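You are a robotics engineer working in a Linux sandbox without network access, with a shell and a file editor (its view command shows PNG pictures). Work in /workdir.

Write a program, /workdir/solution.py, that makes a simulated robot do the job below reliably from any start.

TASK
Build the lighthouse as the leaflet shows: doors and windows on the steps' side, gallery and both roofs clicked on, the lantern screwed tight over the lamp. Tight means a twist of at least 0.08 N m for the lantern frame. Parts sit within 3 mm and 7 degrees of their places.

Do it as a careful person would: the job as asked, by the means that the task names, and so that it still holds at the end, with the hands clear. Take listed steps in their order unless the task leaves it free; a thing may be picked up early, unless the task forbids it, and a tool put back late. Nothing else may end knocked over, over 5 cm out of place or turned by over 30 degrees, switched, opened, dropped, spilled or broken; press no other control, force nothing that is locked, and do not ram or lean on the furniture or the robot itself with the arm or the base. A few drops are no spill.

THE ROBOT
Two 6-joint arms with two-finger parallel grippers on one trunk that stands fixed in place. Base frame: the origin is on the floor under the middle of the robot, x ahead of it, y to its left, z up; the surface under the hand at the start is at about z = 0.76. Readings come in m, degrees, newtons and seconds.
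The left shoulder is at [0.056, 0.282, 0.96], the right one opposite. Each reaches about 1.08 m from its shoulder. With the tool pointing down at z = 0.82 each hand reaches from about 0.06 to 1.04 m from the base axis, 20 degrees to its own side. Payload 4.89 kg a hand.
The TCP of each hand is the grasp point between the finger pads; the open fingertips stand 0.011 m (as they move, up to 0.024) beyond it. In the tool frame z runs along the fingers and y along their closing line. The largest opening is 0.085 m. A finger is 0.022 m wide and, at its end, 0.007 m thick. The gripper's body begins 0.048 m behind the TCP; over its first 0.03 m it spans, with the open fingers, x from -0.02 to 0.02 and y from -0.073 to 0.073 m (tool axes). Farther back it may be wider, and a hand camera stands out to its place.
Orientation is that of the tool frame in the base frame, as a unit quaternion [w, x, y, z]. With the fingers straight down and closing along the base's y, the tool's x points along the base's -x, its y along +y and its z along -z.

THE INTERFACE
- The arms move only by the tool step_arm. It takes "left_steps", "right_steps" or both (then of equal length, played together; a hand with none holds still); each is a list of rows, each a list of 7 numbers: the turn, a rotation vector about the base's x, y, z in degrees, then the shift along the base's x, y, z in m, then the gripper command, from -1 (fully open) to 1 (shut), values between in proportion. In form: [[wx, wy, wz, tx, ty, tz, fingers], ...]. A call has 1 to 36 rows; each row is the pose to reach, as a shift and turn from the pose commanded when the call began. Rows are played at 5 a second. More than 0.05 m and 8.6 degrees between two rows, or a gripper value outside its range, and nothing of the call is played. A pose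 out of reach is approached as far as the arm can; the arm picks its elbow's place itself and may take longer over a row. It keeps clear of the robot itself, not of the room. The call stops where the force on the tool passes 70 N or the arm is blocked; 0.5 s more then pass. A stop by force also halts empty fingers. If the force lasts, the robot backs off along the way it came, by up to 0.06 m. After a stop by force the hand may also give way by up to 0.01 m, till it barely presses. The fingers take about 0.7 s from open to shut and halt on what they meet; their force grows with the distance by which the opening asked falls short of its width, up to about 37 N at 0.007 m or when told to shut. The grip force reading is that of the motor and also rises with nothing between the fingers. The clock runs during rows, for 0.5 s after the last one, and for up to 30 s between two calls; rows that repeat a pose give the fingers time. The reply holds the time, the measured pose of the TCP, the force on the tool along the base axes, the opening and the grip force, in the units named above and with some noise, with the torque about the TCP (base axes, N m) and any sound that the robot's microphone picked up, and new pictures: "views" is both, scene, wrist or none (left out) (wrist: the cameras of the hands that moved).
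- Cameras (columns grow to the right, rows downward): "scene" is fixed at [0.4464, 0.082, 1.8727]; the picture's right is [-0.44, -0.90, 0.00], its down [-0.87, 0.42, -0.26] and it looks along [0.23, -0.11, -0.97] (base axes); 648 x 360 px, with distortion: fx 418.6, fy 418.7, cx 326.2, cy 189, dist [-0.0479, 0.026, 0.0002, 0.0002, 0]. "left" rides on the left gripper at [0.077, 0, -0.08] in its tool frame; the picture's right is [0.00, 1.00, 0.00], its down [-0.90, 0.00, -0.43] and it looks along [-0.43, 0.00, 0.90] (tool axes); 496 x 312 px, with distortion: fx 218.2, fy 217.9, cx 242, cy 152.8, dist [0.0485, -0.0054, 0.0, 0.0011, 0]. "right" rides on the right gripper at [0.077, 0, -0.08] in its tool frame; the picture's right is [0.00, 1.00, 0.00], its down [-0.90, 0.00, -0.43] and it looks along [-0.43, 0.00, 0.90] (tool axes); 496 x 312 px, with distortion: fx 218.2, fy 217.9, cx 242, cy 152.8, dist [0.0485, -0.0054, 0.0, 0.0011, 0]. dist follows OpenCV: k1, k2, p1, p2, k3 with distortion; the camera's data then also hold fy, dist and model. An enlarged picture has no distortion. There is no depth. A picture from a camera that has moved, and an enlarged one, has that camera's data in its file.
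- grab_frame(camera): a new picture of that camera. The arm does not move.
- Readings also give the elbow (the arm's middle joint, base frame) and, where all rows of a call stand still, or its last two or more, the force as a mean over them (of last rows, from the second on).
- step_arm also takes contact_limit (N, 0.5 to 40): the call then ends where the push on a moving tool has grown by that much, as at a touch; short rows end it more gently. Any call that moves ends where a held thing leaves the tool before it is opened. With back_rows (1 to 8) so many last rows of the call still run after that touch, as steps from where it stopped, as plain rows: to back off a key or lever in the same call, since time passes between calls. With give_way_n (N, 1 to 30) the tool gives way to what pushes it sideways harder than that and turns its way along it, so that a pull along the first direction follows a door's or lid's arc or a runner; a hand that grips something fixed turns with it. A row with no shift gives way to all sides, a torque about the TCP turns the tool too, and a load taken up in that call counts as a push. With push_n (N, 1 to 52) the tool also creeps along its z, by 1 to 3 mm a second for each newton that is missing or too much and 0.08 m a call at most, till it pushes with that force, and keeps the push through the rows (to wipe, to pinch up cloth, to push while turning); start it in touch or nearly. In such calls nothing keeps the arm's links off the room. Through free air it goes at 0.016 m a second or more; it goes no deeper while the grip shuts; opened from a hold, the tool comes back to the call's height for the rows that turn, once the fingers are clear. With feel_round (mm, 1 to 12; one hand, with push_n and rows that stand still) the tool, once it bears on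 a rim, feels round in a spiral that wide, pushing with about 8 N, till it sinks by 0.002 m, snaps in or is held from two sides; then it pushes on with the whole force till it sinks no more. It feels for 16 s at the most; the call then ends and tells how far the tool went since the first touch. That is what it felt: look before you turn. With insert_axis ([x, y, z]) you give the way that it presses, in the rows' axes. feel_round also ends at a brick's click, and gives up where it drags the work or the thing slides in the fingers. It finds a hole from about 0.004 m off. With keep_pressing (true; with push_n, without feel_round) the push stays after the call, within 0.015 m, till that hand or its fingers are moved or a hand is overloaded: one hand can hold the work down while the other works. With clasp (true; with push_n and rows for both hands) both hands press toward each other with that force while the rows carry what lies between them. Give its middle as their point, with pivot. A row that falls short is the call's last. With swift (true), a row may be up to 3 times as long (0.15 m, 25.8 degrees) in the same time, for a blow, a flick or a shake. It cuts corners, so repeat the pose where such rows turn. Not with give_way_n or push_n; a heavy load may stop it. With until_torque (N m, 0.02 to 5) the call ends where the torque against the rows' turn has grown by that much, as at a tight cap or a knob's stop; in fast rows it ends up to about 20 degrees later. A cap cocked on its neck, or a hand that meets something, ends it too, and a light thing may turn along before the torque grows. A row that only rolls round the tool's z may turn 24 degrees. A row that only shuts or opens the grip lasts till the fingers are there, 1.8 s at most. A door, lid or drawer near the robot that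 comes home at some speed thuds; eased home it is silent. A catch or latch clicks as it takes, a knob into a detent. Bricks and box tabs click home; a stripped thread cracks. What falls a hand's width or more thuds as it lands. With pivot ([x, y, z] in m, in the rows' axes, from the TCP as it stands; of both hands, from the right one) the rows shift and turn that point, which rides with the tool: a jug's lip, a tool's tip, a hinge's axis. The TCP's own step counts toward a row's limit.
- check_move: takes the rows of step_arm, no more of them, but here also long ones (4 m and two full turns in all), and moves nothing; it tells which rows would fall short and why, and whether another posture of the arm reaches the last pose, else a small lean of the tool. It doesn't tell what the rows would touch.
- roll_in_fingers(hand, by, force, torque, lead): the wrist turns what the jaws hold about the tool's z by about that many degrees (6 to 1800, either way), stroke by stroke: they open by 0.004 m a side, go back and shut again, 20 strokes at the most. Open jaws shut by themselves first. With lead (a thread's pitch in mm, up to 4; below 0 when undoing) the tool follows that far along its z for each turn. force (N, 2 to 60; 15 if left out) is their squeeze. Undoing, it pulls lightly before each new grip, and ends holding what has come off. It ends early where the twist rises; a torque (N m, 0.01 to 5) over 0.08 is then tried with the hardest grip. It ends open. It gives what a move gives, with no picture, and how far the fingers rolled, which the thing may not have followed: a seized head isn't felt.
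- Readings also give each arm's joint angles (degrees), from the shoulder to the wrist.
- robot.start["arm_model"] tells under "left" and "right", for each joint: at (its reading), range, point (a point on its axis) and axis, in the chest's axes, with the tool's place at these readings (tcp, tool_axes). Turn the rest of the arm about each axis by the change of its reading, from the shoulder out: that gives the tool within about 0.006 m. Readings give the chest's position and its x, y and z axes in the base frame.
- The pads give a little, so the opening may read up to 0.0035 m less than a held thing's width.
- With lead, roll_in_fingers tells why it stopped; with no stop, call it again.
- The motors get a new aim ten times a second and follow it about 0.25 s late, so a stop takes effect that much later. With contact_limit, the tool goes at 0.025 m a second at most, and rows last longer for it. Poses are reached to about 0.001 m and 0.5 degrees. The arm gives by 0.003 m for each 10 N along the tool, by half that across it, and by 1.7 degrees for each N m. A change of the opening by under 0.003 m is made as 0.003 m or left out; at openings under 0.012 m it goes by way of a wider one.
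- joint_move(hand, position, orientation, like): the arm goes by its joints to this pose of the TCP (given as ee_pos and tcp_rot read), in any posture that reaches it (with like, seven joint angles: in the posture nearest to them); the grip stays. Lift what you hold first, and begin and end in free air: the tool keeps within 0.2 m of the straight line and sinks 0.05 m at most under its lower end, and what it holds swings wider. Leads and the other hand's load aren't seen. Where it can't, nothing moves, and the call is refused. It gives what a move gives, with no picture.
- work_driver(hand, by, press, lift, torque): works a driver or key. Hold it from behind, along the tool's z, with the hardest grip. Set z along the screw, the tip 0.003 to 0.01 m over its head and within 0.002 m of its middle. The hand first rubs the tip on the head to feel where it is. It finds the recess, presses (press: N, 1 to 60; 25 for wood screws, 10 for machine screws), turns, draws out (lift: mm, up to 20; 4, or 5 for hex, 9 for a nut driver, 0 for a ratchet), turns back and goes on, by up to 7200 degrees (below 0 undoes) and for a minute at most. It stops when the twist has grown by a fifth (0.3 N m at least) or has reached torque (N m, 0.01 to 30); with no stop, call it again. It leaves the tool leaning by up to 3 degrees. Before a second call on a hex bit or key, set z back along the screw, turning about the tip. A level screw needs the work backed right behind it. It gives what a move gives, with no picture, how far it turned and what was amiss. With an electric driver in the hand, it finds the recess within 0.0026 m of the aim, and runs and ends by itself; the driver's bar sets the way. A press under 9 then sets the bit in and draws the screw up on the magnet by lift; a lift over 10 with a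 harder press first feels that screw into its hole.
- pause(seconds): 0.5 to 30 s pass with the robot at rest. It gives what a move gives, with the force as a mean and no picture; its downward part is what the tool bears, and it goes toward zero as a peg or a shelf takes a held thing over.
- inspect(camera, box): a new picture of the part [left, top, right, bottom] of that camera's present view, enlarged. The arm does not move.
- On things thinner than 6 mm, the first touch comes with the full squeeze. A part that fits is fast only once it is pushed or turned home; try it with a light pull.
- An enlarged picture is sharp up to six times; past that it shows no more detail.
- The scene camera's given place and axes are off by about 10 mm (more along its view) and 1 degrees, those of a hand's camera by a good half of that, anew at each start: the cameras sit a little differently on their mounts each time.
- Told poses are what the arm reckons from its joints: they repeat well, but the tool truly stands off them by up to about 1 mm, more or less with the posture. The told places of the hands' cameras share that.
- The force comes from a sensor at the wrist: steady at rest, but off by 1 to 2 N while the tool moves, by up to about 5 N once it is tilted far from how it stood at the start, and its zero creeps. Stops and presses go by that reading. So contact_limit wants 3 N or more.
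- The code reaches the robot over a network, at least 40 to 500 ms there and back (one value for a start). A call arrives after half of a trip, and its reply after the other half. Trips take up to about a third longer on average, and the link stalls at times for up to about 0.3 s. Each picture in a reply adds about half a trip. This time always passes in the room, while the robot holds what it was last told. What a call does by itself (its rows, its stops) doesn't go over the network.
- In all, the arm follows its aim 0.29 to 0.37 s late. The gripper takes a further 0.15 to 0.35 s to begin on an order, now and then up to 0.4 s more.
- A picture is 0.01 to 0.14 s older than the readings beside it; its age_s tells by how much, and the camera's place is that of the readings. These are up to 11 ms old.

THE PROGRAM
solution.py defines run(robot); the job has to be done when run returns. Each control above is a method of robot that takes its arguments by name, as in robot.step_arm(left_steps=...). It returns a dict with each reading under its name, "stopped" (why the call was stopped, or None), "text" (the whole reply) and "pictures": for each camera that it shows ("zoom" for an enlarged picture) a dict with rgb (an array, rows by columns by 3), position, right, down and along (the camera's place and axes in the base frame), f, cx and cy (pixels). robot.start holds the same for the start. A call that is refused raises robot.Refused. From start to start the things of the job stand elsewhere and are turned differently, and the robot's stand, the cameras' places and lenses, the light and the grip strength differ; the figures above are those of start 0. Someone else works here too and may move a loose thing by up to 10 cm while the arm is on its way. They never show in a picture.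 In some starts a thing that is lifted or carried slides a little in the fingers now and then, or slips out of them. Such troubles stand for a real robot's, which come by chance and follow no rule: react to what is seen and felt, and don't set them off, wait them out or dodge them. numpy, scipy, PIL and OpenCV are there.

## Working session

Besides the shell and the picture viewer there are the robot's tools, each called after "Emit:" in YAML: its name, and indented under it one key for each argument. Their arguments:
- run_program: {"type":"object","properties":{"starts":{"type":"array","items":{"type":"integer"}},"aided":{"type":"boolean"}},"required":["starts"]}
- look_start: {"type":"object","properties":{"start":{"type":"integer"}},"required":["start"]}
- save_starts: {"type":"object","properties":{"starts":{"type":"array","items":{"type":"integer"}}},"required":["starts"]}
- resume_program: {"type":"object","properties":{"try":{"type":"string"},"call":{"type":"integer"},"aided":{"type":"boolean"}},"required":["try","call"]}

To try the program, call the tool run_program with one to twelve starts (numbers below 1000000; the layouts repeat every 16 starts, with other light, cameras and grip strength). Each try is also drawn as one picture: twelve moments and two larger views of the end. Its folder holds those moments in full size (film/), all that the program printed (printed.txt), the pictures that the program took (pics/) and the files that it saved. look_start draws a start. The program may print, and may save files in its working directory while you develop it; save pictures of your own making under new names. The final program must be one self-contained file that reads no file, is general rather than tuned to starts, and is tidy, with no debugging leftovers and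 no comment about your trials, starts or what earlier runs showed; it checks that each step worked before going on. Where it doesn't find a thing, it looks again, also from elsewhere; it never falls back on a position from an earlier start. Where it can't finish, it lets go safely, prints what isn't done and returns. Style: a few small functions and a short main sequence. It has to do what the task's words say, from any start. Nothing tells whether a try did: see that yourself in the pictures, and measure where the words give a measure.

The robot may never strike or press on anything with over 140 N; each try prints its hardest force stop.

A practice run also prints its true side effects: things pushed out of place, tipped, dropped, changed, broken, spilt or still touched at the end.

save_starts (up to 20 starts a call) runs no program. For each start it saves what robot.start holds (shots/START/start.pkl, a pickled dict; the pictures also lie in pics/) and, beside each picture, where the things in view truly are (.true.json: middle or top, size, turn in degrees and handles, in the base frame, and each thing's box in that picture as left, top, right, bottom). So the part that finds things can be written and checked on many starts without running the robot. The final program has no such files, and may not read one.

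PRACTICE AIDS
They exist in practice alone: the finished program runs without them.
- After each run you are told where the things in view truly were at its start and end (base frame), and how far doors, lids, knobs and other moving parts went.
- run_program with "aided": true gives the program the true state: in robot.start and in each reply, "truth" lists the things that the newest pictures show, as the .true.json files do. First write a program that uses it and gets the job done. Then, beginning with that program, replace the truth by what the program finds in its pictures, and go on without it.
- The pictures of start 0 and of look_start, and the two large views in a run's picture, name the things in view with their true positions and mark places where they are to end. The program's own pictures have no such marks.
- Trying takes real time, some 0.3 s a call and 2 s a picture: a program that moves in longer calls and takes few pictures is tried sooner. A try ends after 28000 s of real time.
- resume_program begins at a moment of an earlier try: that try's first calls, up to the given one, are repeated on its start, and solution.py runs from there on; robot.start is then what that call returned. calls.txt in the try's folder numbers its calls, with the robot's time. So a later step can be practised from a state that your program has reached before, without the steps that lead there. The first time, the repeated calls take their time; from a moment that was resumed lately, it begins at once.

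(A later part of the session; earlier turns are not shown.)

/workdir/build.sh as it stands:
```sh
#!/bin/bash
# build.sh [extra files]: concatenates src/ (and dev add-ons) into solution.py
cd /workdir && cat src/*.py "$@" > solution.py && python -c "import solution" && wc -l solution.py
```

```bash
cd /workdir && cat src/a_geom.py src/b_shape.py src/c_parts.py
```

```text
"""Builds the model lighthouse in the leaflet's order.

Shapes of the parts are fitted to the hand cameras' pictures, which are first calibrated on the rock.
Each part is found, stood up if need be, set in its place by touch, and looked at again.
"""
from collections import Counter
from contextlib import suppress
from functools import lru_cache
from itertools import product

import cv2
import numpy as np
from scipy.ndimage import gaussian_filter, maximum_filter1d
from scipy.spatial import ConvexHull
from scipy.spatial.transform import Rotation

MM = 0.001
X, Y, Z = np.eye(3)
inv, norm = np.linalg.inv, np.linalg.norm
chance = np.random.default_rng(0)


class Mishap(Exception):
    """A step did not work."""


# ---------------------------------------------------------------- poses (4 x 4 matrices, or stacks of them)

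def pose(position=(0, 0, 0), axes=np.eye(3)):
    T = np.zeros((*np.broadcast_shapes(np.shape(position)[:-1], axes.shape[:-2]), 4, 4))
    T[..., :3, :3], T[..., :3, 3], T[..., 3, 3] = axes, position, 1
    return T


def turn(axis, degrees=1):
    return pose(axes=Rotation.from_rotvec(np.multiply.outer(degrees, axis), degrees=True).as_matrix())


def rotation(T):
    """The rotation vector of a pose, in degrees."""
    return Rotation.from_matrix(T[..., :3, :3]).as_rotvec(degrees=True)


def apply(T, points):
    if np.ndim(points) == 1:
        return T[..., :3, :3] @ points + T[..., :3, 3]
    return points @ T[..., :3, :3].swapaxes(-1, -2) + T[..., None, :3, 3]


def unit(v):
    return v / (norm(v, axis=-1, keepdims=True) + 1e-12)


def angle(u, v):
    return np.degrees(np.arccos(np.clip((unit(u) * unit(v)).sum(-1), -1, 1)))


def raised(T, height):
    return pose(np.multiply.outer(height, Z)) @ T


def about(centre, degrees):
    """A turn about the vertical through a point."""
    return pose(centre) @ turn(Z, degrees) @ pose(-centre)


def nudge(T, step, pivot):
    """T changed by a step: a shift, and a rotation vector (radians) about a point of its own."""
    centre = apply(T, pivot)
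    return pose(centre + step[..., :3], Rotation.from_rotvec(step[..., 3:]).as_matrix()) @ pose(-centre) @ T


def step_between(start, T, pivot):
    return np.r_[apply(T, pivot) - apply(start, pivot), np.radians(rotation(T @ inv(start)))]


def leeway(sideways, upward, lean, spin):
    """How far a pose may be off (mm, degrees), as the sizes of a step."""
    return np.r_[np.multiply([sideways, sideways, upward], MM), np.radians([lean, lean, spin])] + 1e-7


def yaw(T):
    return np.degrees(np.arctan2(T[..., 1, 0], T[..., 0, 0]))


def tilt(T):
    return angle(Z, T[..., :3, 2])


def level(T):
    return pose(T[:3, 3]) @ turn(Z, yaw(T))


def leaning(axis):
    """The rotation vector (degrees) that tips the vertical onto an axis."""
    return unit(np.cross(Z, axis)) * angle(Z, axis)[..., None]


DOWN = turn(Y, 180)


def tool_pose(terms):
    """The pose of a tool from its six terms: x, y, z, lean about x and y, azimuth."""
    terms = np.asarray(terms, float)
    return pose(terms[..., :3]) @ turn(terms[..., 3:] * (1, 1, 0)) @ turn(Z, terms[..., 5]) @ DOWN


def tool_terms(T):
    lean = leaning(-T[:3, 2])
    return np.r_[T[:3, 3], lean[:2], yaw(turn(-lean) @ T @ DOWN)]


# ---------------------------------------------------------------- shapes

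PAINTS = "wnrkyspc"  # white, navy, red, black, yellow, stone, pale wood, cloth


def polygon(sides, phase=0.0):
    a = (np.arange(sides) + phase) * 2 * np.pi / sides
    return np.c_[np.cos(a), np.sin(a)]


SQUARE, OCTAGON, ROUND = polygon(4, 0.5) * np.sqrt(2), polygon(8, 0.5) / np.cos(np.pi / 8), polygon(36)


def loft(outline, profile, paints, at=(0, 0, 0), twist=0):
    """A solid in mm: the outline scaled to each (rx, [ry,] z) of the profile, one paint a band."""
    rings = np.array([apply(turn(Z, twist * p[-1]), np.c_[outline * p[:-1], np.full(len(outline), p[-1])])
                      for p in profile])
    bands = [np.resize([PAINTS.index(c) for c in band], len(outline)) for band in paints]
    return (rings + at) * MM, np.resize(bands, (len(profile) - 1, len(outline)))


def post(outline, size, height, paint, at=(0, 0, 0), chamfer=0):
    size = np.broadcast_to(size, 2)
    profile = [(0, 0), (*size, 0), (*size, height - chamfer), (*(size - chamfer), height), (0, height)]
    return loft(outline, profile if chamfer else profile[:3] + profile[4:], paint, at)


def ring(inner, outer, low, high, paint):
    return loft(ROUND, [(inner, low), (outer, low), (outer, high), (inner, high), (inner, low)], paint)


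class Shape:
    """The faces of some solids, with points spread over the faces and along the edges."""

    def __init__(self, solids):
        quads, paints, pairs, ends = [], [], [], []
        for rings, paint in solids:
            beside = np.roll(rings, -1, axis=1)
            face = sum(map(len, quads)) + np.arange(paint.size).reshape(paint.shape)
            quads.append(np.stack([rings[:-1], beside[:-1], beside[1:], rings[1:]], 2).reshape(-1, 4, 3))
            paints.append(paint.ravel())
            pairs += [np.stack([face, np.roll(face, 1, axis)], -1).reshape(-1, 2) for axis in (0, 1)]
            ends += [quads[-1][:, [0, 1]], quads[-1][:, [3, 0]]]
        quads, self.paint, pairs, ends = map(np.concatenate, (quads, paints, pairs, ends))
        area = np.cross(quads[:, 2] - quads[:, 0], quads[:, 3] - quads[:, 1])
        self.normal = unit(area)
        self.triangles = np.concatenate([quads[:, :3], quads[:, [0, 2, 3]]])
        self.solids = [rings.reshape(-1, 3) for rings, _ in solids]
        self.hull = ConvexHull(np.concatenate(self.solids))
        self.corners = self.hull.points[self.hull.vertices]
        self.middle = (self.corners.min(0) + self.corners.max(0)) / 2
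        self.radius = norm(self.corners - self.middle, axis=1).max()
        self.spread_over_faces(quads, norm(area, axis=1))
        self.spread_along_edges(ends, pairs)

    def spread_over_faces(self, quads, area, count=1000):
        self.face = np.searchsorted(np.cumsum(area) / area.sum(), np.arange(0.5, count) * 0.618034 % 1)
        u, v = chance.random((2, count, 1))
        a, b, c, d = quads[self.face].swapaxes(0, 1)
        low, high = norm(a - b, axis=1)[:, None], norm(c - d, axis=1)[:, None]
        v = v * (low + high) / (low + np.sqrt(low ** 2 + v * (high ** 2 - low ** 2)))
        self.skin = (1 - v) * ((1 - u) * a + u * b) + v * ((1 - u) * d + u * c)

    def spread_along_edges(self, ends, pairs):
        along = ends[:, 1] - ends[:, 0]
        length = np.cumsum(norm(along, axis=1))
        place = np.arange(0.3 * MM, length[-1], self.radius / 28)
        edge = np.searchsorted(length, place)
        self.tangent, self.sides = unit(along[edge]), pairs[edge]
        self.edge_points = ends[edge, 1] - (length[edge] - place)[:, None] * self.tangent
        normals, paints = self.normal[self.sides], self.paint[self.sides]
        bend = angle(normals[:, 0], normals[:, 1])
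        self.crisp = (bend > 32) | (paints[:, 0] != paints[:, 1])
        halo = self.edge_points + 4 * MM * unit(normals.sum(1))
        outside = (halo @ self.hull.equations[:, :3].T + self.hull.equations[:, 3]).max(1) > MM
        pick = np.searchsorted(np.cumsum(bend * outside) / (bend * outside).sum(), np.arange(0.5, 500) * 0.618034 % 1)
        self.halo, self.halo_edge, self.halo_weight = halo[pick], pick, 1 / bend[pick]


def hidden(points, triangles):
    """Which points lie behind a triangle, seen from the origin."""
    facing = triangles[np.linalg.det(triangles) < -1e-12]
    weights = inv(facing.swapaxes(1, 2)).astype(np.float32) @ points.T.astype(np.float32)
    behind = weights.sum(1) > 1 + 0.8 * MM / norm(points, axis=1)
    return ((weights.min(1) > 0) & behind).any(0)


# ---------------------------------------------------------------- the kit and the hand (mm)

class Part(Shape):
    """A part of the kit. Its origin is the middle of its foot; doors and windows face its -y.

    base, seat: what it sits on, and its x and z on the rock. entry: how far above the seat it meets the base.
    widths: across the jaws, for even turns over half a round. band: between which heights it can be gripped.
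    alike: in how many turns it looks nearly the same. ways: in how many turns it is right.
    """

    def __init__(self, name, solids, base=None, seat=(0, 0), entry=0, widths=(), band=(0, 0), alike=1, ways=1, clicks=False):
        super().__init__(solids)
        self.name, self.base, self.seat = name, base, pose(np.array([seat[0], 0, seat[1]]) * MM)
        self.entry, self.widths, self.band = entry * MM, np.array(widths) * MM, np.array(band) * MM
        self.alike, self.ways, self.clicks = alike, ways, clicks
        self.squat = bool(2 * self.middle[2] < 1.15 * min(self.widths, default=0))


def opening(x, y, z, half, height, paint):
    """A door or window: a frame of that paint round a navy pane."""
    return [post(SQUARE, (half, 1.5), height, paint, (x, y + 1.5, z)),
            post(SQUARE, (half - 1.5, 0.5), height - 3, "n", (x, y + 0.3, z + 1.5))]


def peg(z, half=8, height=12, outline=SQUARE, x=0):
    return post(outline, half, height, "p", (x, 0, z), 2)


def socket(half, paint, x=0):
    return post(SQUARE, half, 0.2, paint, (x, 0, -0.05))


def drum(name, foot, top, phase, top_peg, base, z):
    profile = [(0, 0), *zip(np.linspace(foot, top, 9), np.linspace(0, 52, 9)), (0, 52)]
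    body = loft(polygon(36, phase / 10), profile, ["w", *["n" * 9 + "w" * 9] * 8, "w"], twist=2.77)
    solids = [body, top_peg, socket(8.3, "w"), *opening(0, -(foot + top) / 2 - 1.1, 17.2, 6.15, 17.4, "r")]
    return Part(name, solids, base, (-40, z), 12, [foot + top] * 12, (20, 42), alike=2)


BOARD = Part("board", [post(SQUARE, (120, 155), 9, "p")])
ROCK = Part("rock", [
    loft(np.sign(polygon(48)) * abs(polygon(48)) ** 0.77,
         [(0, 0), (99.4, 59.7, 0), (100.4, 62.8, 6.1), (98, 61.4, 16.5), (90.3, 56.2, 24), (0, 24)], "s"),
    peg(24, x=-40), *[post(polygon(16), 4, 11, "p", (x, 0, 24), 1.6) for x in (32, 58)],
    post(SQUARE, (11, 12.6), 24.6, "w", (-40, -46.6, 0)), post(SQUARE, (11, 4.2), 11.8, "w", (-40, -62, 0))], alike=2)
COTTAGE = Part("cottage", [
    post(SQUARE, (28, 20), 30, "w"), peg(30, 6, 8), socket(4.3, "w", -13), socket(4.3, "w", 13),
    *opening(-12, -21.3, 0.5, 6.6, 20.6, "w"), *opening(12, -21.3, 11, 7, 14, "r")],
    ROCK, (45, 24), 11, (40, 56), (6, 28), alike=2)
ROOF = Part("cottage roof", [loft(SQUARE, [(0, 0), (31, 24, 0), (31, 24, 8), (31, 0.01, 24.9)], "r")],
            COTTAGE, (45, 54), 8, (48, 62), (2, 8), ways=2, clicks=True)
PLINTH = Part("plinth", [
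    loft(OCTAGON, [(0, 0), (28.3, 0), (28.3, 25), (28.3, 30), (0, 30)], "rrww"), peg(30), socket(8.3, "r"),
    *opening(0, -29.5, 1.4, 7, 21.3, "w")], ROCK, (-40, 24), 12, [56.6] * 4, (7, 28), alike=8)
WIDE = drum("wide drum", 26.6, 23.35, 90.5, peg(52), PLINTH, 54)
MIDDLE = drum("middle drum", 23.35, 20.05, 54.5, peg(52), WIDE, 106)
NARROW = drum("narrow drum", 20.05, 16.75, 18.5, peg(52, 7, 10, ROUND), MIDDLE, 158)
GALLERY = Part("gallery", [
    loft(ROUND, [(0, 10), (7.3, 10), (7.3, 0), (17, 0), (27.5, 11), (27.5, 20), (8.6, 20), (8.6, 13), (0, 13)], "wwwwkkkk"),
    ring(8.6, 11.2, 20, 26, "y"), ring(25.7, 26.7, 28.2, 29.2, "k")],
    NARROW, (-40, 210), 10, [55] * 12, (8, 20), ways=24, clicks=True)
LAMP = Part("lamp", [loft(polygon(24), [(0, 0), (7.2, 0), (8, 0.8), (8, 23.2), (7.2, 24), (3, 24), (5.4, 28.1),
                                        (4.6, 31.9), (0.5, 37.4), (0, 37.4)], "yyyyypppp")],
            GALLERY, (-40, 223), 13, [16] * 12, (15, 23), ways=24)
FRAME = Part("lantern frame", [ring(12.1, 16.5, 0, 8, "r"), ring(12.1, 16.5, 31, 36, "r")],
             GALLERY, (-40, 230), 14, [33] * 12, (21, 35), ways=24)
CAP = Part("pointed roof", [loft(ROUND, [(0, 5), (17, 5), (17, 0), (20.45, 0), (20.45, 10), (4.2, 23.5), (2.2, 26.9),
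                                         (4.2, 30.7), (0.5, 37.7), (0, 37.7)], "k")],
           FRAME, (-40, 261), 5, [41] * 12, (2, 10), ways=24, clicks=True)
LEAFLET_ORDER = COTTAGE, ROOF, PLINTH, WIDE, MIDDLE, NARROW, GALLERY, LAMP, FRAME, CAP

OPEN, PAD = 85 * MM, 11 * MM  # the widest opening; half a finger's width


def fingertips(width):
    """How far the fingertips stand beyond the TCP at an opening."""
    return np.sqrt((57.15 * MM) ** 2 - (width / 2 - 5.3 * MM) ** 2) - 32.6 * MM


@lru_cache(None)
def gripper(millimetres):
    """The gripper with its camera at an opening, in the tool frame."""
    tip, half = fingertips(millimetres * MM) / MM, millimetres / 2
    fingers = [post(SQUARE, size, height, "k", (0, side * (half + out), tip - back)) for side in (-1, 1)
               for size, height, out, back in (((11, 3.7), 37.5, 3.7, 37.5), ((7.5, 3.5), 33, 11, 37.5), ((19, 12), 20, 15, 57))]
    links = post(SQUARE, (20, max(half + 31, 62)), 50, "k", (0, 0, -98))
    return Shape([*fingers, links, post(OCTAGON, 42, 130, "k", (0, 0, -202)), post(SQUARE, (80, 22), 37, "k", (25, 0, -115))])
```

```bash
cd /workdir && cat src/d_see.py src/e_site.py
```

```text
# ---------------------------------------------------------------- pictures

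WOOD = 190, 165, 120  # how the boards look in the light in which the paints look like this:
COLOURS = [("w", 234, 234, 230), ("w", 198, 194, 186), ("w", 160, 141, 123), ("n", 29, 30, 70), ("n", 60, 59, 85),
           ("r", 190, 40, 35), ("r", 120, 51, 40), ("k", 29, 32, 28), ("k", 47, 45, 38), ("y", 169, 119, 20),
           ("y", 208, 174, 79), ("s", 128, 121, 107), ("p", 208, 187, 140), ("p", 145, 119, 82), ("c", 15, 61, 122)]
RIM, THING = len(PAINTS), 2 * len(PAINTS)  # a shot's maps: each paint; the same mixed with the last; anything on the table


def tones(rgb):
    """Colours on a scale on which a change of light is a shift."""
    rgb = np.asarray(rgb, np.float32)
    return np.log((rgb + 10) / (320 - rgb))


def wood_tone(rgb):
    pixels = tones(rgb[::4, ::4]).reshape(-1, 3)
    woody = pixels[abs(pixels[:, 0] - pixels[:, 2] - 0.92) < 0.38]
    return np.median(np.r_[woody, [tones(WOOD)]], 0)


def paint_shares(rgb, wood):
    """For each paint, how likely each pixel is to show it, in a light that gives wood this tone."""
    contrasts = np.float32([[10, 0, 1.1], [-10, -10, 1.1], [0, 10, 1.1]])
    features = (tones(rgb) - wood + tones(WOOD)) @ contrasts
    shares = np.zeros((len(PAINTS), *rgb.shape[:2]), np.float32)
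    for paint, *colour in COLOURS:
        shares[PAINTS.index(paint)] += (1 + ((features - tones(colour) @ contrasts) ** 2).sum(-1) / 4) ** -3
    return shares / shares.sum(0)


def told_place(picture):
    axes = np.column_stack([picture[name] for name in ("right", "down", "along")])
    return pose(picture["position"], Rotation.from_matrix(axes).as_matrix())


class Shot:
    """An enlarged picture. mount, shared by a camera's shots, corrects its told place.

    screens are shapes, with their poses, that may stand in the way; those nearer than depth are blanked out.
    """

    def __init__(self, picture, mount, wood, screens=(), depth=np.inf):
        self.f, self.centre = picture["f"], np.float32([picture["cx"], picture["cy"]])
        self.told, self.mount = told_place(picture), mount
        self.rgb = cv2.GaussianBlur(picture["rgb"].astype(np.float32), (0, 0), 0.8)
        self.size, self.screens = np.array(self.rgb.shape[1::-1]), np.zeros((0, 3, 3))
        blank = np.pad(np.zeros(self.size[::-1] - 2, np.uint8), 1, constant_values=1)
        for shape, T in screens:
            triangles = apply(inv(self.camera) @ T, shape.triangles)
            outlines = self.pixels(triangles)
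            matter = (outlines.max(1) > 0).all(1) & (outlines.min(1) < self.size).all(1) & (np.linalg.det(triangles) < 0)
            self.screens = np.concatenate([self.screens, apply(self.camera, triangles[matter])])
            for outline in outlines[matter & (triangles[..., 2].min(1) > 0.01) & (triangles[..., 2].max(1) < depth)]:
                cv2.fillConvexPoly(blank, outline.astype(np.int32), 1)
        shares = paint_shares(self.rgb, wood)
        thing = 1 - sum(shares[PAINTS.index(paint)] for paint in "spc")
        self.shares = np.r_[shares, (shares + thing) / 2, [thing]] - 2 * blank

    @property
    def camera(self):
        return self.told @ self.mount

    def pixels(self, points):
        """Where points, given in the camera's frame, appear."""
        return points[..., :2] * (self.f / np.maximum(points[..., 2:], 0.01)) + self.centre

    def sees(self, points, shape, T):
        """Which points of a shape at T, both in the camera's frame, are in plain view."""
        pixels = self.pixels(points)
        inside = ((pixels > 3) & (pixels < self.size - 4)).all(-1)
        return inside & ~hidden(points, np.concatenate([apply(T, shape.triangles), apply(inv(self.camera), self.screens)]))

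    def share(self, paint, pixels):
        """The share of a paint at pixels; less 2 where the picture ends or is screened."""
        u, v = (np.clip(pixels[..., i] + 0.5, 0, int(self.size[i]) - 1).astype(np.int32) for i in (0, 1))
        return self.shares.take((paint * self.size[1] + v) * self.size[0] + u)


# ---------------------------------------------------------------- searching pictures by colour

def likeness(shape, shots, poses, count=150):
    """For each pose, how far the shape's paints show within its outline and end there (up to 1)."""
    skin, face, halo, edge = shape.skin[:count], shape.face[:count], shape.halo[:count], shape.halo_edge[:count]
    shown, seen = np.zeros((2, 2, len(poses)))
    for shot in shots:
        T = (inv(shot.camera) @ poses).astype(np.float32)
        eye = -(T[:, None, :3, 3] @ T[:, :3, :3])[:, 0]
        front, *sides = [eye @ np.float32(shape.normal[faces].T) - np.float32(shape.normal[faces] * points).sum(1)
                         for faces, points in [(face, skin), *((s, shape.edge_points[edge]) for s in shape.sides[edge].T)]]
        outline = (sides[0] * sides[1] < 0) * np.float32(shape.halo_weight[:count])
        for i, (points, faces, weight) in enumerate([(skin, face, front.clip(0)), (halo, shape.sides[edge, 0], outline)]):
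            share = shot.share(shape.paint[faces] + i * RIM, shot.pixels(apply(T, np.float32(points))))
            weight = weight * (share >= 0) / (weight.sum(1, keepdims=True) + 1e-9)
            shown[i] += (weight * share).sum(1)
            seen[i] += weight.sum(1)
    return shown[0] / (seen[0] + 0.2) - 0.8 * (shown[1] + 0.05) / (seen[1] + 0.1)


def evolve(shape, shots, poses, spread, rounds=9):
    """The best pose, and its likeness, among ever smaller changes of the best ones so far."""
    for size in 0.75 ** np.arange(rounds):
        best = poses[np.argsort(-likeness(shape, shots, poses))[:20]]
        sizes = size * spread * chance.uniform(0.2, 1, (200, 2)).repeat(3, 1)
        poses = np.r_[best, scattered(shape, best.repeat(10, 0), sizes, 200)]
    scores = likeness(shape, shots, poses, 500)
    return scores.max(), poses[scores.argmax()]


def resting(shape, places, attitudes=np.eye(4)):
    """Poses of a shape that rests on these places in these attitudes, turned at random."""
    T = pose(axes=(turn(Z, chance.uniform(0, 360, len(places))) @ attitudes)[:, :3, :3])
    lowest = (T[:, 2, :3] @ shape.corners.T).min(1)
    return pose(places - apply(T, shape.middle) * (1, 1, 0) - np.outer(lowest, Z)) @ T


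def any_attitudes(part, count):
    """Standing, leaning, lying and, for a squat part, overturned attitudes, at random."""
    tilts = np.array([(0, 0)] * 3 + [(0, 35)] * 2 + [(87, 95)] * 2 + [(120, 180)] * part.squat)
    return turn(X, chance.uniform(*chance.choice(tilts, count).T)) @ turn(Z, chance.uniform(0, 360, count))


def scattered(shape, T, spread, count=400):
    """Poses at random round T."""
    return nudge(T, chance.normal(size=(count, 6)) * spread, shape.middle)


# ---------------------------------------------------------------- fitting a shape to the edges in pictures

FREE, UPRIGHT, FLAT = leeway(30, 30, 90, 90), leeway(30, 30, 0, 90), leeway(30, 0, 0, 90)


def visible_edges(shot, shape, T):
    """Edge points in view: index, place and direction across in the picture, paints before and after."""
    T = inv(shot.camera) @ T
    points = apply(T, shape.edge_points)
    front = np.einsum("nsk,nk->ns", shape.normal[shape.sides] @ T[:3, :3].T, points) < 0
    index = np.flatnonzero((front[:, 0] != front[:, 1]) | (front[:, 0] & shape.crisp))
    index = index[shot.sees(points[index], shape, T)]
    pixels = shot.pixels(points[index])
    along = unit(shot.pixels(points[index] + 0.1 * MM * shape.tangent[index] @ T[:3, :3].T) - pixels)
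    return index, pixels, along[:, ::-1] * (-1, 1), np.where(front[index], shape.paint[shape.sides[index]], -1)


def match_edges(shot, shape, T, reach):
    """Looks across each visible edge, as far as reach, for the edge in the picture, and says how clear it is."""
    index, pixels, across, paints = visible_edges(shot, shape, T)
    if not len(index):
        return index, pixels, across, np.zeros(0)
    span = max(reach * shot.f / norm(apply(T, shape.middle) - shot.camera[:3, 3]), 2)
    steps = np.arange(-int(span) - 2, int(span) + 3)
    line = pixels[:, None] + steps[:, None] * across[:, None]
    lines = [np.float32(line + side * across[:, None, ::-1] * (-1, 1)) for side in (-1.5, 0, 1.5)]
    colour = np.sqrt(np.mean([cv2.remap(shot.rgb, at, None, cv2.INTER_LINEAR, None, cv2.BORDER_REPLICATE) for at in lines], 0) + 10)
    slope = norm(colour[:, 2:] - colour[:, :-2], axis=2)
    before, here, after = slope[:, :-2], slope[:, 1:-1], slope[:, 2:]
    score = (here >= before) * (here > after) * here ** 2 / (here ** 2 + 0.35 ** 2)
    for side, shift in ((0, -2.5), (1, 2.5)):
        share = shot.share(paints[:, side, None], line[:, 2:-2] + shift * across[:, None]) % 2
        score *= np.where(paints[:, side, None] < 0, 1, 0.3 + 0.7 * np.minimum(2.5 * share, 1))
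    rows, best = np.arange(len(index)), (score * np.exp(-(steps[2:-2] / span) ** 2) * here ** 0.25).argmax(1)
    before, here, after = before[rows, best], here[rows, best], after[rows, best]
    offset = steps[2:-2][best] + np.clip((after - before) / (4 * here - 2 * before - 2 * after + 1e-6), -0.5, 0.5)
    return index, pixels + offset[:, None] * across, across, score[rows, best]


def edge_errors(shot, shape, T, match):
    """How far matched edges lie off (m), and how that changes with the shape's and the camera's pose."""
    index, found, across, _ = match
    world = apply(T, shape.edge_points[index])
    points = apply(inv(shot.camera), world)
    error = ((shot.pixels(points) - found) * across).sum(1) * points[:, 2] / shot.f
    push = np.c_[across, -(across * points[:, :2]).sum(1) / points[:, 2]]
    push_world = push @ shot.camera[:3, :3].T
    return error, np.c_[push_world, np.cross(world - apply(T, shape.middle), push_world), -push, -np.cross(points, push)]


def weighed(shots, shape, T, matches, slack):
    """The errors of all matches, their slopes, and weights that fall off beyond the slack."""
    error, slopes = map(np.concatenate, zip(*[edge_errors(shot, shape, T, m) for shot, m in zip(shots, matches)]))
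    return error, slopes, np.concatenate([m[3] for m in matches]) / (1 + (error / slack) ** 2)


def fit(shape, shots, T, reaches=(4, 2.5, 1.5, 1, 0.7), spread=FREE, expected=None):
    """The pose near T at which the shape's edges meet the pictures'. A small spread draws it toward the expected one."""
    pull, expected = (MM / spread) ** 2, T if expected is None else expected
    damping = np.diag(np.repeat([0.2, 0.2 * shape.radius ** 2], 3) + pull)
    for reach in np.multiply(reaches, MM):
        matches = [match_edges(shot, shape, T, reach) for shot in shots]
        for _ in range(3):
            error, slopes, weight = weighed(shots, shape, T, matches, 0.4 * reach)
            J = slopes[:, :6]
            urge = J.T @ (weight * error) + pull * step_between(expected, T, shape.middle)
            T = nudge(T, -np.linalg.solve(J.T * weight @ J + damping, urge), shape.middle)
    return T


def agreement(shape, shots, T):
    """For each edge point that should be in view, how well the pictures show it there (0 to 1)."""
    slack = max(0.5 * MM, norm((shots[0].camera - T)[:3, 3]) / 420)
    return weighed(shots, shape, T, [match_edges(shot, shape, T, 2 * slack) for shot in shots], slack)[2]


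def clarity(shape, shots, T):
    """How well the edges bear a pose out, from 0 to 1."""
    edges = agreement(shape, shots, T)
    return edges.sum() / (len(edges) + 20)


def evidence(shape, shots, T):
    """How well edges and paints together bear a pose out."""
    return (clarity(shape, shots, T) + likeness(shape, shots, T[None], 500)[0]) / 2


def front_found(shape, shots, T):
    """Of the turns in which a shape looks alike, the one that shows its front, and its lead over the next."""
    turns = [fit(shape, shots, T @ turn(Z, 360 * i / shape.alike), (2, 1, 0.7)) for i in range(shape.alike)]
    votes = np.array([(agreement(shape, shots, T) - 0.35).sum() for T in turns] + [-np.inf])
    return turns[votes.argmax()], votes.max() - np.sort(votes)[-2]


def locate(shape, shots, poses, reaches=(4, 2.5, 1.5, 1, 0.7)):
    """The pose that explains the pictures best, searched from these poses along three different axes."""
    rivals = []
    while len(poses) > 20 and len(rivals) < 3:
        rivals.append(fit(shape, shots, evolve(shape, shots, poses, leeway(5, 5, 18, 18), 7)[1], reaches))
        poses = poses[angle(poses[:, :3, 2], rivals[-1][:3, 2]) > 45]
    return max(rivals, key=lambda T: evidence(shape, shots, T) - tilt(T) / 4000)


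def refit(part, shots, T, count=24):
    """The best of the fits from T and other attitudes in its place, and then from poses round that."""
    def best_fit(*starts):
        return max((fit(part, shots, T, (6, 4, 2.5, 1.5, 1, 0.7)) for T in starts), key=lambda T: evidence(part, shots, T))

    centre, attitudes = part.skin.mean(0), turn(Z, chance.uniform(0, 360, count)) @ any_attitudes(part, count)
    T = best_fit(T, *pose(apply(T, centre)) @ attitudes @ pose(-centre))
    return best_fit(T, *scattered(part, T, leeway(1, 1, 10, 10), 8))


def likeliest(shape, shots, expected, spread, drops=()):
    """The best fit within about this spread of the expected pose, unless one farther off or lower is much clearer."""
    wide = leeway(4, 4, 10, 10)
    rivals = [(0.18, fit(shape, shots, evolve(shape, shots, scattered(shape, expected, wide), wide / 2, 6)[1]))]
    for drop in (0, *drops):
        centre = raised(expected, -drop)
        starts = [centre, *scattered(shape, centre, spread, 3 if drop else 8)]
        rivals += [(0.08 * bool(drop), fit(shape, shots, T, spread=spread, expected=centre)) for T in starts]
    return max(rivals, key=lambda rival: clarity(shape, shots, rival[1]) - rival[0])[1]


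def fit_mount(shape, shots, poses):
    """Corrects the camera's mount so that a shape's poses, fitted shot by shot, become one, and returns that."""
    matches = [match_edges(shot, shape, T, MM) for shot, T in zip(shots, poses)]
    T, mount = poses[0], shots[0].mount
    for slack in np.geomspace(20 * MM, 0.4 * MM, 10):
        error, J, weight = weighed(shots, shape, T, matches, slack)
        step = np.linalg.solve(J.T * weight @ J + 1e-6 * np.eye(12), -J.T @ (weight * error))
        T = nudge(T, step[:6], shape.middle)
        mount[:] = mount @ nudge(np.eye(4), step[6:], np.zeros(3))
    return T


# ---------------------------------------------------------------- the table and what stands on it

class Site:
    """Where the boards, the rock and the parts are, which parts are in place, and which are clicked or screwed on."""

    def __init__(self):
        self.table, self.boards, self.poses, self.built, self.fast = 0.76, [], {}, [], set()
        self.missed = []  # parts, with the points at which a close look did not find them

    def things(self, *but):
        return [(BOARD, T) for T in self.boards] + [(part, T) for part, T in self.poses.items() if part not in but]

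    def loose(self):
        return [part for part in LEAFLET_ORDER if part not in self.built]

    def middle(self, part):
        return apply(self.poses[part], part.middle)

    def misses(self, part, T):
        return sum(other is part and norm(apply(T, part.middle) - point) < 0.025 for other, point in self.missed)

    def back(self):
        """The x behind which the leaflet and the rest of the table's things begin."""
        return 15 * MM + max((apply(T, shape.corners)[:, 0].max() for shape, T in self.things(*LEAFLET_ORDER)), default=0.7)

    def seat(self, part):
        """A part's place: on its base, and turned like the rock."""
        T = self.poses[ROCK] @ part.seat
        T[:2, 3] = (self.poses[part.base] @ inv(part.base.seat) @ part.seat)[:2, 3]
        return T

    def settled(self, part):
        """A part's pose, made level and put at the height of its place."""
        return level(raised(self.poses[part], (self.seat(part) - self.poses[part])[2, 3]))

    def twist(self, part):
        period = 360 / part.ways
        return (yaw(inv(self.poses[ROCK]) @ self.poses[part]) + period / 2) % period - period / 2

    def is_seated(self, part, above=2.5 * MM):
        """Whether a part stands in its place, or at most so far above it."""
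        off = inv(self.seat(part)) @ self.poses[part]
        square = tilt(off) < 4 and (part.ways > 2 or abs(self.twist(part)) < 6)
        return square and norm(off[:2, 3]) < 4 * MM and -3 * MM < off[2, 3] < above


class Ground:
    """A site's heights, spread sideways by each of some margins. Behind and beside its things it is taken to rise."""

    CELL, MARGINS = 2 * MM, (0, 1, 2, 4, 7, 12)

    def __init__(self, site, *but, rise=1.37):
        x, y = np.arange(650)[:, None] * self.CELL, np.arange(-500, 500) * self.CELL
        sides = [T[1, 3] + side * (shape.radius + 0.08) for shape, T in site.things() for side in (-1, 1)] or [0]
        rise = rise * np.maximum(np.minimum(x - site.back(), 0.21), np.clip(np.maximum(min(sides) - y, y - max(sides)), 0, 0.065))
        for part in site.poses.keys() & LEAFLET_ORDER:
            cv2.circle(rise, self.cells(site.middle(part)).tolist(), int(part.radius / self.CELL) + 10, 0, -1)
        height = np.float32(site.table + rise)
        solids = [apply(T, solid) for shape, T in site.things(*but) for solid in shape.solids]
        tops = np.zeros_like(height)
        for solid in sorted(solids, key=lambda solid: solid[:, 2].max()):
            cv2.fillConvexPoly(tops, cv2.convexHull(self.cells(solid)), solid[:, 2].max())
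        discs = [cv2.getStructuringElement(cv2.MORPH_ELLIPSE, (2 * margin + 1,) * 2) for margin in self.MARGINS]
        self.maps = np.array([cv2.dilate(np.maximum(height, tops), disc) for disc in discs])

    def cells(self, points):
        return np.clip(points[..., 1::-1] / self.CELL + (500.5, 0.5), 0, (999, 649)).astype(np.int32)

    def heights(self, points):
        """The height under each point, for each margin."""
        cells = self.cells(points)
        return self.maps[:, cells[..., 1], cells[..., 0]]

    def clearance(self, points):
        """How far each set of points stands above the ground, for each margin."""
        return (points[..., 2] - self.heights(points)).min(-1)

    def under(self, points):
        return np.c_[points[:, :2], self.heights(points)[0]]
```

```bash
cd /workdir && cat src/f_arm.py src/g_find.py; cat trace.py
```

```text
# ---------------------------------------------------------------- an arm

GAP, APPROACH = 10 * MM, 55 * MM  # the jaws open by GAP round a part, and come straight from APPROACH away
REACH = 0.803  # from the shoulder to the forearm's end, with the elbow a little bent
BALL = 0.065 * np.r_[[-Z], *(np.c_[polygon(12) * np.cos(a), np.full(12, -np.sin(a))] for a in (0, 0.5, 1))]


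def posture(side, T):
    """For tool poses: middles of the wrist and forearm, the arm's heading, the wrist's roll, and the arm's stretch."""
    shoulder, wrist = np.array([0.06, 0.42 * side, 0.96]), apply(T, -0.242 * Z)
    x, y, _ = np.moveaxis(wrist - shoulder, -1, 0)
    heading = np.degrees(np.arctan2(y, x) + side * np.arcsin(np.minimum(0.134 / np.hypot(x, y), 1)))
    across = turn(Z, heading)[..., :3, 1]
    ahead = unit(np.cross(T[..., :3, 2], across))
    roll = np.degrees(np.arctan2(-(ahead * T[..., :3, 1]).sum(-1), -(ahead * T[..., :3, 0]).sum(-1)))
    knuckle = wrist - 0.1 * ahead
    forearm = knuckle + 0.127 * side * across
    middles = [wrist, knuckle, *(forearm + share * (shoulder - forearm) for share in (0, 0.12, 0.24, 0.36))]
    return np.stack(middles, -2), heading, roll, norm(forearm - shoulder, axis=-1)


@lru_cache(None)
def gripper_points(*openings):
    shapes = [gripper(millimetres) for millimetres in openings]
    return np.concatenate([points for shape in shapes for points in (*shape.solids, shape.edge_points[::3], shape.skin[:250])])


class Arm:
    """An arm with its gripper and camera. part is what it holds, hold that part's pose in the tool frame."""

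    def __init__(self, robot, site, name, side):
        self.robot, self.site, self.name, self.side, self.readings = robot, site, name, side, robot.start
        self.lens = robot.start["pictures"][name]
        self.eye, self.mount, self.woods = inv(self.tool) @ told_place(self.lens), np.eye(4), []
        self.opening, self.part, self.hold, self.sounds, self.sightings = OPEN, None, None, "", []

    @property
    def tool(self):
        w, x, y, z = self.readings[f"{self.name}_tcp_rot"]
        return pose(self.readings[f"{self.name}_ee_pos"], Rotation.from_quat([x, y, z, w]).as_matrix())

    @property
    def width(self):
        return self.readings[f"{self.name}_gripper_width"]

    @property
    def held(self):
        return self.tool @ self.hold

    def terms(self, T):
        """A pose's terms, with the azimuth wound as the wrist is."""
        terms, (_, heading, roll, _) = tool_terms(T), posture(self.side, T)
        terms[5] += 360 * round((heading + roll - terms[5]) / 360)
        return terms

    def body(self, poses, points):
        """Where the arm's lower links, and some points of the tool frame, are at each pose."""
        links = posture(self.side, poses)[0][:, :, None] + BALL
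        return np.concatenate([apply(poses, points), links.reshape(len(poses), 6 * len(BALL), 3)], 1)

    def reaches(self, poses):
        _, _, roll, stretch = posture(self.side, poses)
        return (abs(roll) < 165) & (stretch > 0.26) & (stretch < REACH) & (tilt(poses) > 124)

    def room(self, ground, poses, width):
        """By how many margins the arm is clear at each pose, with the jaws round this width; 0 where it can't get."""
        able, room = self.reaches(poses), np.zeros(len(poses))
        if able.any():
            points = self.body(poses[able], gripper_points(round(width / MM), round((width + GAP) / MM)))
            room[able] = (ground.clearance(points) > 0.6 * MM).sum(0)
        return room

    def play(self, poses, **options):
        """Plays tool poses as rows, and returns why they were cut short, if they were."""
        for first in range(0, len(poses), 20):
            some, start, width = poses[first:first + 20], self.tool, self.width
            fingers = np.full(len(some), 1 - 2 * self.opening / OPEN)
            rows = np.c_[rotation(some @ inv(start)), some[:, :3, 3] - start[:3, 3], fingers].round(5)
            try:
                self.readings = self.robot.step_arm(**{f"{self.name}_steps": rows.tolist()}, **options)
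            except self.robot.Refused as refusal:
                raise Mishap(f"a move was refused: {refusal}")
            self.sounds += self.readings["text"].partition("heard:")[2].partition("\n")[0]
            stopped = self.readings["stopped"] or ""
            if self.part and self.opening == 0 and ("left the tool" in stopped or self.width < min(width / 2, 8 * MM)):
                self.site.poses.pop(self.part)
                self.part = None
                raise Mishap("it slipped out of the fingers")
            if stopped:
                return stopped

    def follow(self, waypoints, step=0.035, **options):
        """Goes straight from waypoint to waypoint (tool terms), and comes to rest."""
        terms = np.array([self.terms(self.tool), *waypoints])
        change = np.diff(terms, axis=0)
        rows = np.maximum(norm(change[:, :3], axis=1) / step, (norm(change[:, 3:5], axis=1) + abs(change[:, 5])) / 8)
        rows = np.r_[0, rows.cumsum()]
        marks = np.r_[np.linspace(0, rows[-1], int(rows[-1]) + 2)[1:], rows[-1], rows[-1]]
        return self.play(tool_pose(np.column_stack([np.interp(marks, rows, column) for column in terms.T])), **options)

    def move(self, goal, step=0.035, **options):
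        return self.follow([self.terms(goal)], step, **options)

    def ease(self, goal):
        """Goes straight to a pose, where nothing should be met on the way."""
        if self.move(goal, 5 * MM, contact_limit=8) and norm((self.tool - goal)[:3, 3]) > 3 * MM:
            raise Mishap("something was in the way")

    def travel(self, goal):
        """Goes to a pose, or as close above it as is free, over whatever is in the way."""
        path = np.linspace(self.terms(self.tool), self.terms(goal), 80)
        points = gripper_points(round(self.width / MM), round(max(self.opening, self.width) / MM))
        if self.part:
            points = np.r_[points, apply(self.hold, np.r_[self.part.corners, self.part.skin[:100]])]
        ground = Ground(self.site, self.part)
        for _ in range(3):
            _, heading, _, stretch = posture(self.side, tool_pose(path))
            path[:, :3] -= apply(turn(Z, heading), X) * 1.15 * np.maximum(stretch - REACH, 0)[:, None]
            clear = ground.clearance(self.body(tool_pose(path), points))[-1]
            need = maximum_filter1d(path[:, 2] + np.maximum(0.018 - clear, 0), 3)
            path[:, 2] = np.minimum(np.maximum.accumulate(need), np.maximum.accumulate(need[::-1])[::-1])
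        if self.follow(path) or norm(self.tool[:3, 3] - path[-1, :3]) > 0.01:
            raise Mishap(f"the {self.name} arm did not get where it was sent")

    def jaws(self, opening):
        self.opening = min(opening, OPEN)
        self.play(self.tool[None])

    def press(self, newtons):
        self.play(self.tool[None].repeat(9, 0), push_n=newtons, insert_axis=[0, 0, -1])

    def let_go(self):
        """Opens the jaws a little and draws them back."""
        if self.part:
            self.site.poses[self.part], self.part = self.held, None
        if self.opening == 0:
            self.jaws(self.width + GAP)
        self.move(self.tool @ pose(-APPROACH * Z), 0.015)

    def park(self):
        home = tool_pose([0.45, 0.48 * self.side, 1.08, 0, 0, 0])
        if norm((self.tool - home)[:3, 3]) > 0.02:
            self.travel(home)

    def viewpoint(self, target, distance, roll, lean=0):
        """A tool pose in reach from which the camera sees a point aslant. A lean (degrees) makes the view flatter."""
        changes = np.array(sorted(product(range(-30, 31, 10), range(-32, 33, 4)), key=lambda c: abs(c[0]) + 2 * abs(c[1])))
        azimuth = posture(self.side, pose(target) @ DOWN)[1] + roll + changes[:, 0]
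        seen = self.eye[:3, 3] + distance * apply(turn(Y, -33), Z)
        poses = pose(target) @ turn(Z, azimuth) @ DOWN @ turn(Y, -lean - changes[:, 1]) @ pose(-seen)
        return poses[self.reaches(poses).argmax()]

    def look(self, target=None, radius=np.inf, at=None):
        """A shot of the camera's whole view, or of a ball round a target. at is the part that is looked at."""
        size, f = np.array(self.lens["rgb"].shape[1::-1]), self.lens["f"]
        seen = Z if target is None else apply(inv(self.tool @ self.eye @ self.mount), target)
        span = size * np.clip(2 * f * radius / seen[2] / size[1], 1 / 6, 1)
        corner = np.clip(f * seen[:2] / seen[2] + (self.lens["cx"], self.lens["cy"]) - span / 2, 0, size - span)
        picture = self.robot.inspect(camera=self.name, box=np.r_[corner, corner + span].astype(int).tolist())["pictures"]["zoom"]
        screens = [(part, T) for part, T in self.site.poses.items() if part in {*self.site.built, *self.site.fast}]
        screens += [(gripper(round(self.width / MM)), self.tool)] + ([(self.part, self.held)] if self.part else [])
        self.woods += [wood_tone(picture["rgb"])] if radius > 1 else []
        return Shot(picture, self.mount, np.mean(self.woods, 0), [screen for screen in screens if screen[0] is not at], seen[2])


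# ---------------------------------------------------------------- finding things

CALIBRATION_VIEWS = (125, -33), (60, -5), (0, 12), (-60, -5), (-125, -33)  # roll and lean
CLEAR = 0.33  # the clarity or evidence from which a fit is believed
SLIDES = np.arange(7, 36, 7) * MM  # how far a held part may have slid down in the fingers


def view(arm, shape, target, radius, distance, roll, lean=0):
    arm.opening = OPEN
    arm.travel(arm.viewpoint(target, distance, roll, lean))
    return arm.look(target, radius, shape)


def lookout(arm, x, y, roll=0):
    """A wide shot of the table round a point, a little different each time."""
    return view(arm, None, np.array([x, y, arm.site.table]), np.inf, 0.42, roll + chance.uniform(-12, 12), -8)


def spot_rock(arm, x, y):
    site, shots = arm.site, [lookout(arm, x, y)]
    places = chance.uniform((x - 0.25, y - 0.35, site.table), (x + 0.25, y + 0.35, site.table), (5000, 3))
    score, site.poses[ROCK] = evolve(ROCK, shots, resting(ROCK, places), leeway(15, 15, 0, 20))
    if score < 0.15:
        raise Mishap("the rock is not to be seen")


def calibrate(arm):
    """Finds how the camera sits on its mount, and just where the rock is, from five views of the rock."""
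    site, rock = arm.site, arm.site.poses[ROCK]
    shots = [view(arm, ROCK, site.middle(ROCK), 0.11, 0.26, roll, lean) for roll, lean in CALIBRATION_VIEWS]
    rivals = []
    for guess in (rock, rock @ turn(Z, 180)):
        arm.mount[:] = np.eye(4)
        rough = [evolve(ROCK, [shot], scattered(ROCK, guess, leeway(12, 12, 0, 6)), leeway(8, 8, 0, 5))[1] for shot in shots]
        T = fit_mount(ROCK, shots, [fit(ROCK, [shot], T, (8, 5, 3, 2, 1), UPRIGHT) for shot, T in zip(shots, rough)])
        for _ in range(3):
            T = fit_mount(ROCK, shots, [fit(ROCK, [shot], T, (3, 1.5, 1)) for shot in shots])
        rivals.append((clarity(ROCK, shots, T), T, arm.mount.copy()))
    score, T, arm.mount[:] = max(rivals, key=lambda rival: rival[0])
    if score < 0.3:
        raise Mishap("the views of the rock do not agree")
    site.poses[ROCK], site.table = level(T), T[2, 3]


def find_board(arm, shots):
    places = arm.site.poses[ROCK][:3, 3] + chance.uniform((-0.2, 0.2, 0), (0.2, 0.5, 0), (5000, 3)) * (1, arm.side, 1)
    rough = evolve(BOARD, shots, resting(BOARD, places), leeway(25, 0, 0, 20))[1]
    fits = [fit(BOARD, shots, T, (15, 8, 5, 3, 2), FLAT) for T in scattered(BOARD, rough, leeway(15, 0, 0, 2), 24)]
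    T = max(fits, key=lambda T: evidence(BOARD, shots, T))
    if evidence(BOARD, shots, T) < CLEAR:
        raise Mishap(f"the {arm.name} board is not to be seen")
    return T


def side_shots(arm):
    x, y, _ = arm.site.poses[ROCK][:3, 3]
    return [lookout(arm, x - 0.02, y + 0.3 * arm.side, roll) for roll in (-55, 0, 55)]


def blots(site, part, shots, side):
    """Points on one side of the rock at which a part's paints stand out from the cloth, the boards and the stone."""
    x, y, z = site.poses[ROCK][:3, 3]
    xs, ys = np.arange(x - 0.35, site.back() + 0.1, 4 * MM), y + side * np.arange(-0.1, 0.7, 4 * MM)
    grid = np.stack(np.meshgrid(xs, ys, z + 0.022), -1)[:, :, 0]
    paints = np.flatnonzero(np.bincount(part.paint[part.face])[:PAINTS.index("s")] > 0.15 * len(part.face))
    shares = np.array([shot.share(np.r_[THING, paints][:, None, None], shot.pixels(apply(inv(shot.camera), grid))) for shot in shots])
    thing, *own = shares.clip(0).sum(0) / ((shares >= 0).sum(0) + 0.3)
    peaks = gaussian_filter(sum(own), part.widths.min() / 0.02) - gaussian_filter(thing, 11)
    peaks *= (xs < site.back() + 0.02) & (abs(ys - y) < 0.62)[:, None]
    points, least = [], max(0.45 * peaks.max(), 0.05)
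    while len(points) < 9 and peaks.max() > least:
        points.append(grid.reshape(-1, 3)[peaks.argmax()])
        peaks[norm(grid - points[-1], axis=-1) < 0.05] = 0
    return points


def guesses(site, part, point, count):
    """Poses in which a part may rest near a point."""
    places = Ground(site, *site.loose(), rise=0).under(point + chance.normal(size=(count, 3)) * 7 * MM)
    return resting(part, places, any_attitudes(part, count))


def sightings(arm, shots):
    """How well each loose part fits each thing on an arm's side: evidence, part and pose. Overturned is unlikely."""
    site, found = arm.site, []
    for part in site.loose():
        for point in blots(site, part, shots, arm.side):
            poses = guesses(site, part, point, 2000)
            T = locate(part, shots, poses[np.argsort(-likeness(part, shots, poses, 40))[:600]], (4, 2.5))
            found.append((evidence(part, shots, T) - 0.08 * (tilt(T) > 105), part, T))
    return found


def assign(site, arms):
    """Gives each loose part the likeliest of its sightings that no likelier one has taken, and returns their scores.

    The part whose turn it is may also have fallen into its place, which the views of the table don't show.
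    """
    loose, scores = site.loose(), {}
    options = [(CLEAR, loose[0], site.seat(loose[0])), *(sighting for arm in arms for sighting in arm.sightings)]
    options = [(score - 0.06 * site.misses(part, T), part, T) for score, part, T in options]
    site.poses = {part: T for part, T in site.poses.items() if part not in loose}
    for score, part, T in sorted(options, key=lambda option: -option[0]):
        free = all(norm(apply(T, part.middle) - site.middle(other)) > 0.03 for other in scores)
        if free and score > 0.15 and part not in site.poses:
            site.poses[part], scores[part] = T, score
    return scores


def examine(arm, part):
    """Finds just how a part lies, from three sides."""
    site, target = arm.site, arm.site.middle(part)
    rolls = np.array([125, 0, -125]) + chance.uniform(-25, 25)
    rolls = rolls if posture(arm.side, arm.tool)[2] > 0 else rolls[::-1]
    shots = [view(arm, part, target, part.radius + 0.018, 0.2, roll) for roll in rolls]
    poses = np.r_[guesses(site, part, target, 1500), scattered(part, site.poses[part], leeway(4, 4, 20, 20))]
    T, lead = front_found(part, shots, refit(part, shots, locate(part, shots, poses)))
    if clarity(part, shots, T) < CLEAR or min(evidence(part, [shot], T) for shot in shots) < 0.24:
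        del site.poses[part]
        site.missed.append((part, target))
        raise Mishap("it is not where it was seen")
    site.poses[part] = T
    if lead < 10 and tilt(T) < 45:
        raise Mishap("its front is not clear")


def measure(arm, part, expected, spread, around=None):
    """A part's pose near the expected one, from an enlarged picture of the part, or of what is around a point of it."""
    target, radius = (apply(expected, part.middle), part.radius + 5 * MM) if around is None else (around, 0.045)
    shots = [arm.look(target, radius, part)]
    T = likeliest(part, shots, expected, spread, SLIDES if part is arm.part else ())
    if clarity(part, shots, T) < CLEAR:
        raise Mishap(f"the {part.name} is not where it should be")
    return T


# ---------------------------------------------------------------- development tracing (not part of the final program)
import pickle, time
np.set_printoptions(precision=2, suppress=True, linewidth=200)
CASES = 'measure', 'examine', 'find_board', 'sightings'
TRACE = dict(shots=[], cases=[], t_max=1700, mishaps=9, log=[], truth={}, arm=None, scores=[])
TRUE_NAMES = {'lighthouse rock': ROCK, 'brick plinth': PLINTH, 'wide tower drum': WIDE, 'middle tower drum': MIDDLE, 'narrow tower drum': NARROW, 'little lamp': LAMP, 'cottage': COTTAGE, 'gallery': GALLERY, 'lantern frame': FRAME, 'pointed lantern roof': CAP, 'cottage roof': ROOF}
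_lines = []
_print = print
def print(*a):
    line = ' '.join(map(str, a)); _lines.append(line)
    if not line.startswith('  #') or TRACE.get('loud'): _print(line)
def _show(T): return f"{(T[:3,3]/MM).round(1)} yaw {yaw(T):.1f} tilt {tilt(T):.1f}"
def _wrap(name, after):
    inner = globals()[name]
    def outer(*a, **k):
        TRACE['scores'].clear()
        try: r = inner(*a, **k)
        except Mishap as e:
            print(f"  #{len(TRACE['log'])} {name} FAILED {e}", np.array(TRACE['scores'][-6:])); raise
        t = after(r, *a)
        if t: print(f"  #{len(TRACE['log'])} {name}", t)
        return r
    globals()[name] = outer
def _keep(name, value):
    inner = globals()[name]
    def outer(*a):
        r = inner(*a); TRACE['scores'].append(value(r)); return r
    globals()[name] = outer
_keep('evidence', float); _keep('front_found', lambda r: r[1]); _keep('clarity', float)
_wrap('calibrate', lambda r, arm: f"{arm.name} {_show(arm.site.poses[ROCK])} mount {arm.mount[:3,3]/MM} {rotation(arm.mount)} {np.array(TRACE['scores'])}")
_wrap('find_board', lambda r, *a: _show(r))
_wrap('assign', lambda r, site, arms: ' '.join(f"{p.name[:6]}:{s:.2f}{(T[:2,3]*100).round().astype(int)}/{tilt(T):.0f}" for arm in arms for s, p, T in arm.sightings if site.poses.get(p) is T))
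_wrap('examine', lambda r, arm, p: f"{p.name} {_show(arm.site.poses[p])} lead/ev {np.array(TRACE['scores'][-7::2])}")
_wrap('measure', lambda r, arm, p, T, *a: f"{p.name[:6]} d {(r-T)[:3,3]/MM} {rotation(r@inv(T))} {TRACE['scores'][-1]:.2f}")
_wrap('grasp', lambda r, arm, p, hold, w: f"w {arm.width/MM:.1f} {tool_terms(arm.tool)[3:]} off {(arm.hold-hold)[:3,3]/MM}")
_wrap('line_up', lambda r, arm, g: f"{(arm.held-g)[:3,3]/MM} {rotation(arm.held@inv(g))}")
_wrap('touch_down', lambda r, arm, g: f"{(arm.held-g)[:3,3]/MM} F {arm.readings[arm.name+'_force']}")
_wrap('twists', lambda r, *a: str(r))
_wrap('swing', lambda r, arm, st, c, d, *a: f"{d:.0f} z {arm.held[2,3]/MM:.1f} M {arm.readings[arm.name+'_moment']} F {arm.readings[arm.name+'_force']} {(r or '')[:90]}")
_Shot, _gripper = Shot, gripper
@lru_cache(None)
def gripper(mm):
    g = _gripper(mm); g.name = mm; return g
class Shot(_Shot):
    def __init__(self, picture, mount, wood, screens=(), depth=np.inf):
        _Shot.__init__(self, picture, mount, wood, screens, depth)
        TRACE['shots'].append((len(TRACE['log']) - 1, mount.copy(), wood, [(s.name, T.copy()) for s, T in screens], depth))
def _case(name):
    inner = globals()[name]
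    def outer(arm, *a):
        first, poses = len(TRACE['shots']), {p.name: T.copy() for p, T in arm.site.poses.items()}
        case = dict(kind=name, arm=arm.name, held=getattr(arm.part, 'name', None), args=[getattr(x, 'name', x) for x in a if not isinstance(x, list)], poses=poses, built=[p.name for p in arm.site.built], boards=list(arm.site.boards), result=None)
        try: case['result'] = r = inner(arm, *a); return r
        finally:
            case.update(shots=TRACE['shots'][first:] or TRACE['shots'][-3:], tool=arm.tool, after={p.name: T.copy() for p, T in arm.site.poses.items()})
            if name == 'sightings': case['result'] = None
            TRACE['cases'].append(case)
    globals()[name] = outer
for _name in CASES: _case(_name)
_press = Arm.press
def _traced_press(arm, n):
    _press(arm, n); print(f"  #{len(TRACE['log'])} press {n} {(arm.held-arm.site.seat(arm.part))[:3,3]/MM} F {arm.readings[arm.name+'_force']} {arm.sounds}")
Arm.press = _traced_press
_run = run
def run(robot):
    class Logged:
        start, Refused = robot.start, robot.Refused
        def __getattr__(self, name):
            def call(**k):
                r = getattr(robot, name)(**k); TRACE['log'].append((name, k, r))
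                if r.get('t', 0) > TRACE['t_max'] or sum(not l.startswith('  #') for l in _lines) > TRACE['mishaps']: raise KeyboardInterrupt
                return r
            return call
    TRACE['log'].clear(); _lines.clear(); TRACE['loud'] = type(robot).__name__ == 'Fake'
    try: _run(Logged())
    except KeyboardInterrupt: print('DEV ABORT')
    finally:
        if type(robot).__name__ != 'Fake': pickle.dump((robot.start, TRACE['log']), open('log.pkl', 'wb')); pickle.dump(TRACE['cases'], open('cases.pkl', 'wb')); open('trace.txt', 'w').write('\n'.join(_lines) + '\n')
```

```bash
cd /workdir && export OMP_NUM_THREADS=1 && ./build.sh trace.py && (time FAST=1 timeout 500 python fake.py 0,3,7,12 2>&1 | grep -v "^  #" | tail -30)
```

```text
1416 solution.py
The lighthouse is built.
== 0 OK t=644 calls=244 pics=107 {} 22s
The lighthouse is built.
== 3 OK t=676 calls=265 pics=113 {} 31s
The lighthouse is built.
== 7 OK t=720 calls=302 pics=117 {} 22s
The lighthouse is built.
== 12 OK t=690 calls=268 pics=111 {} 22s
real	1m37.810s
user	1m36.111s
sys	0m1.660s
```

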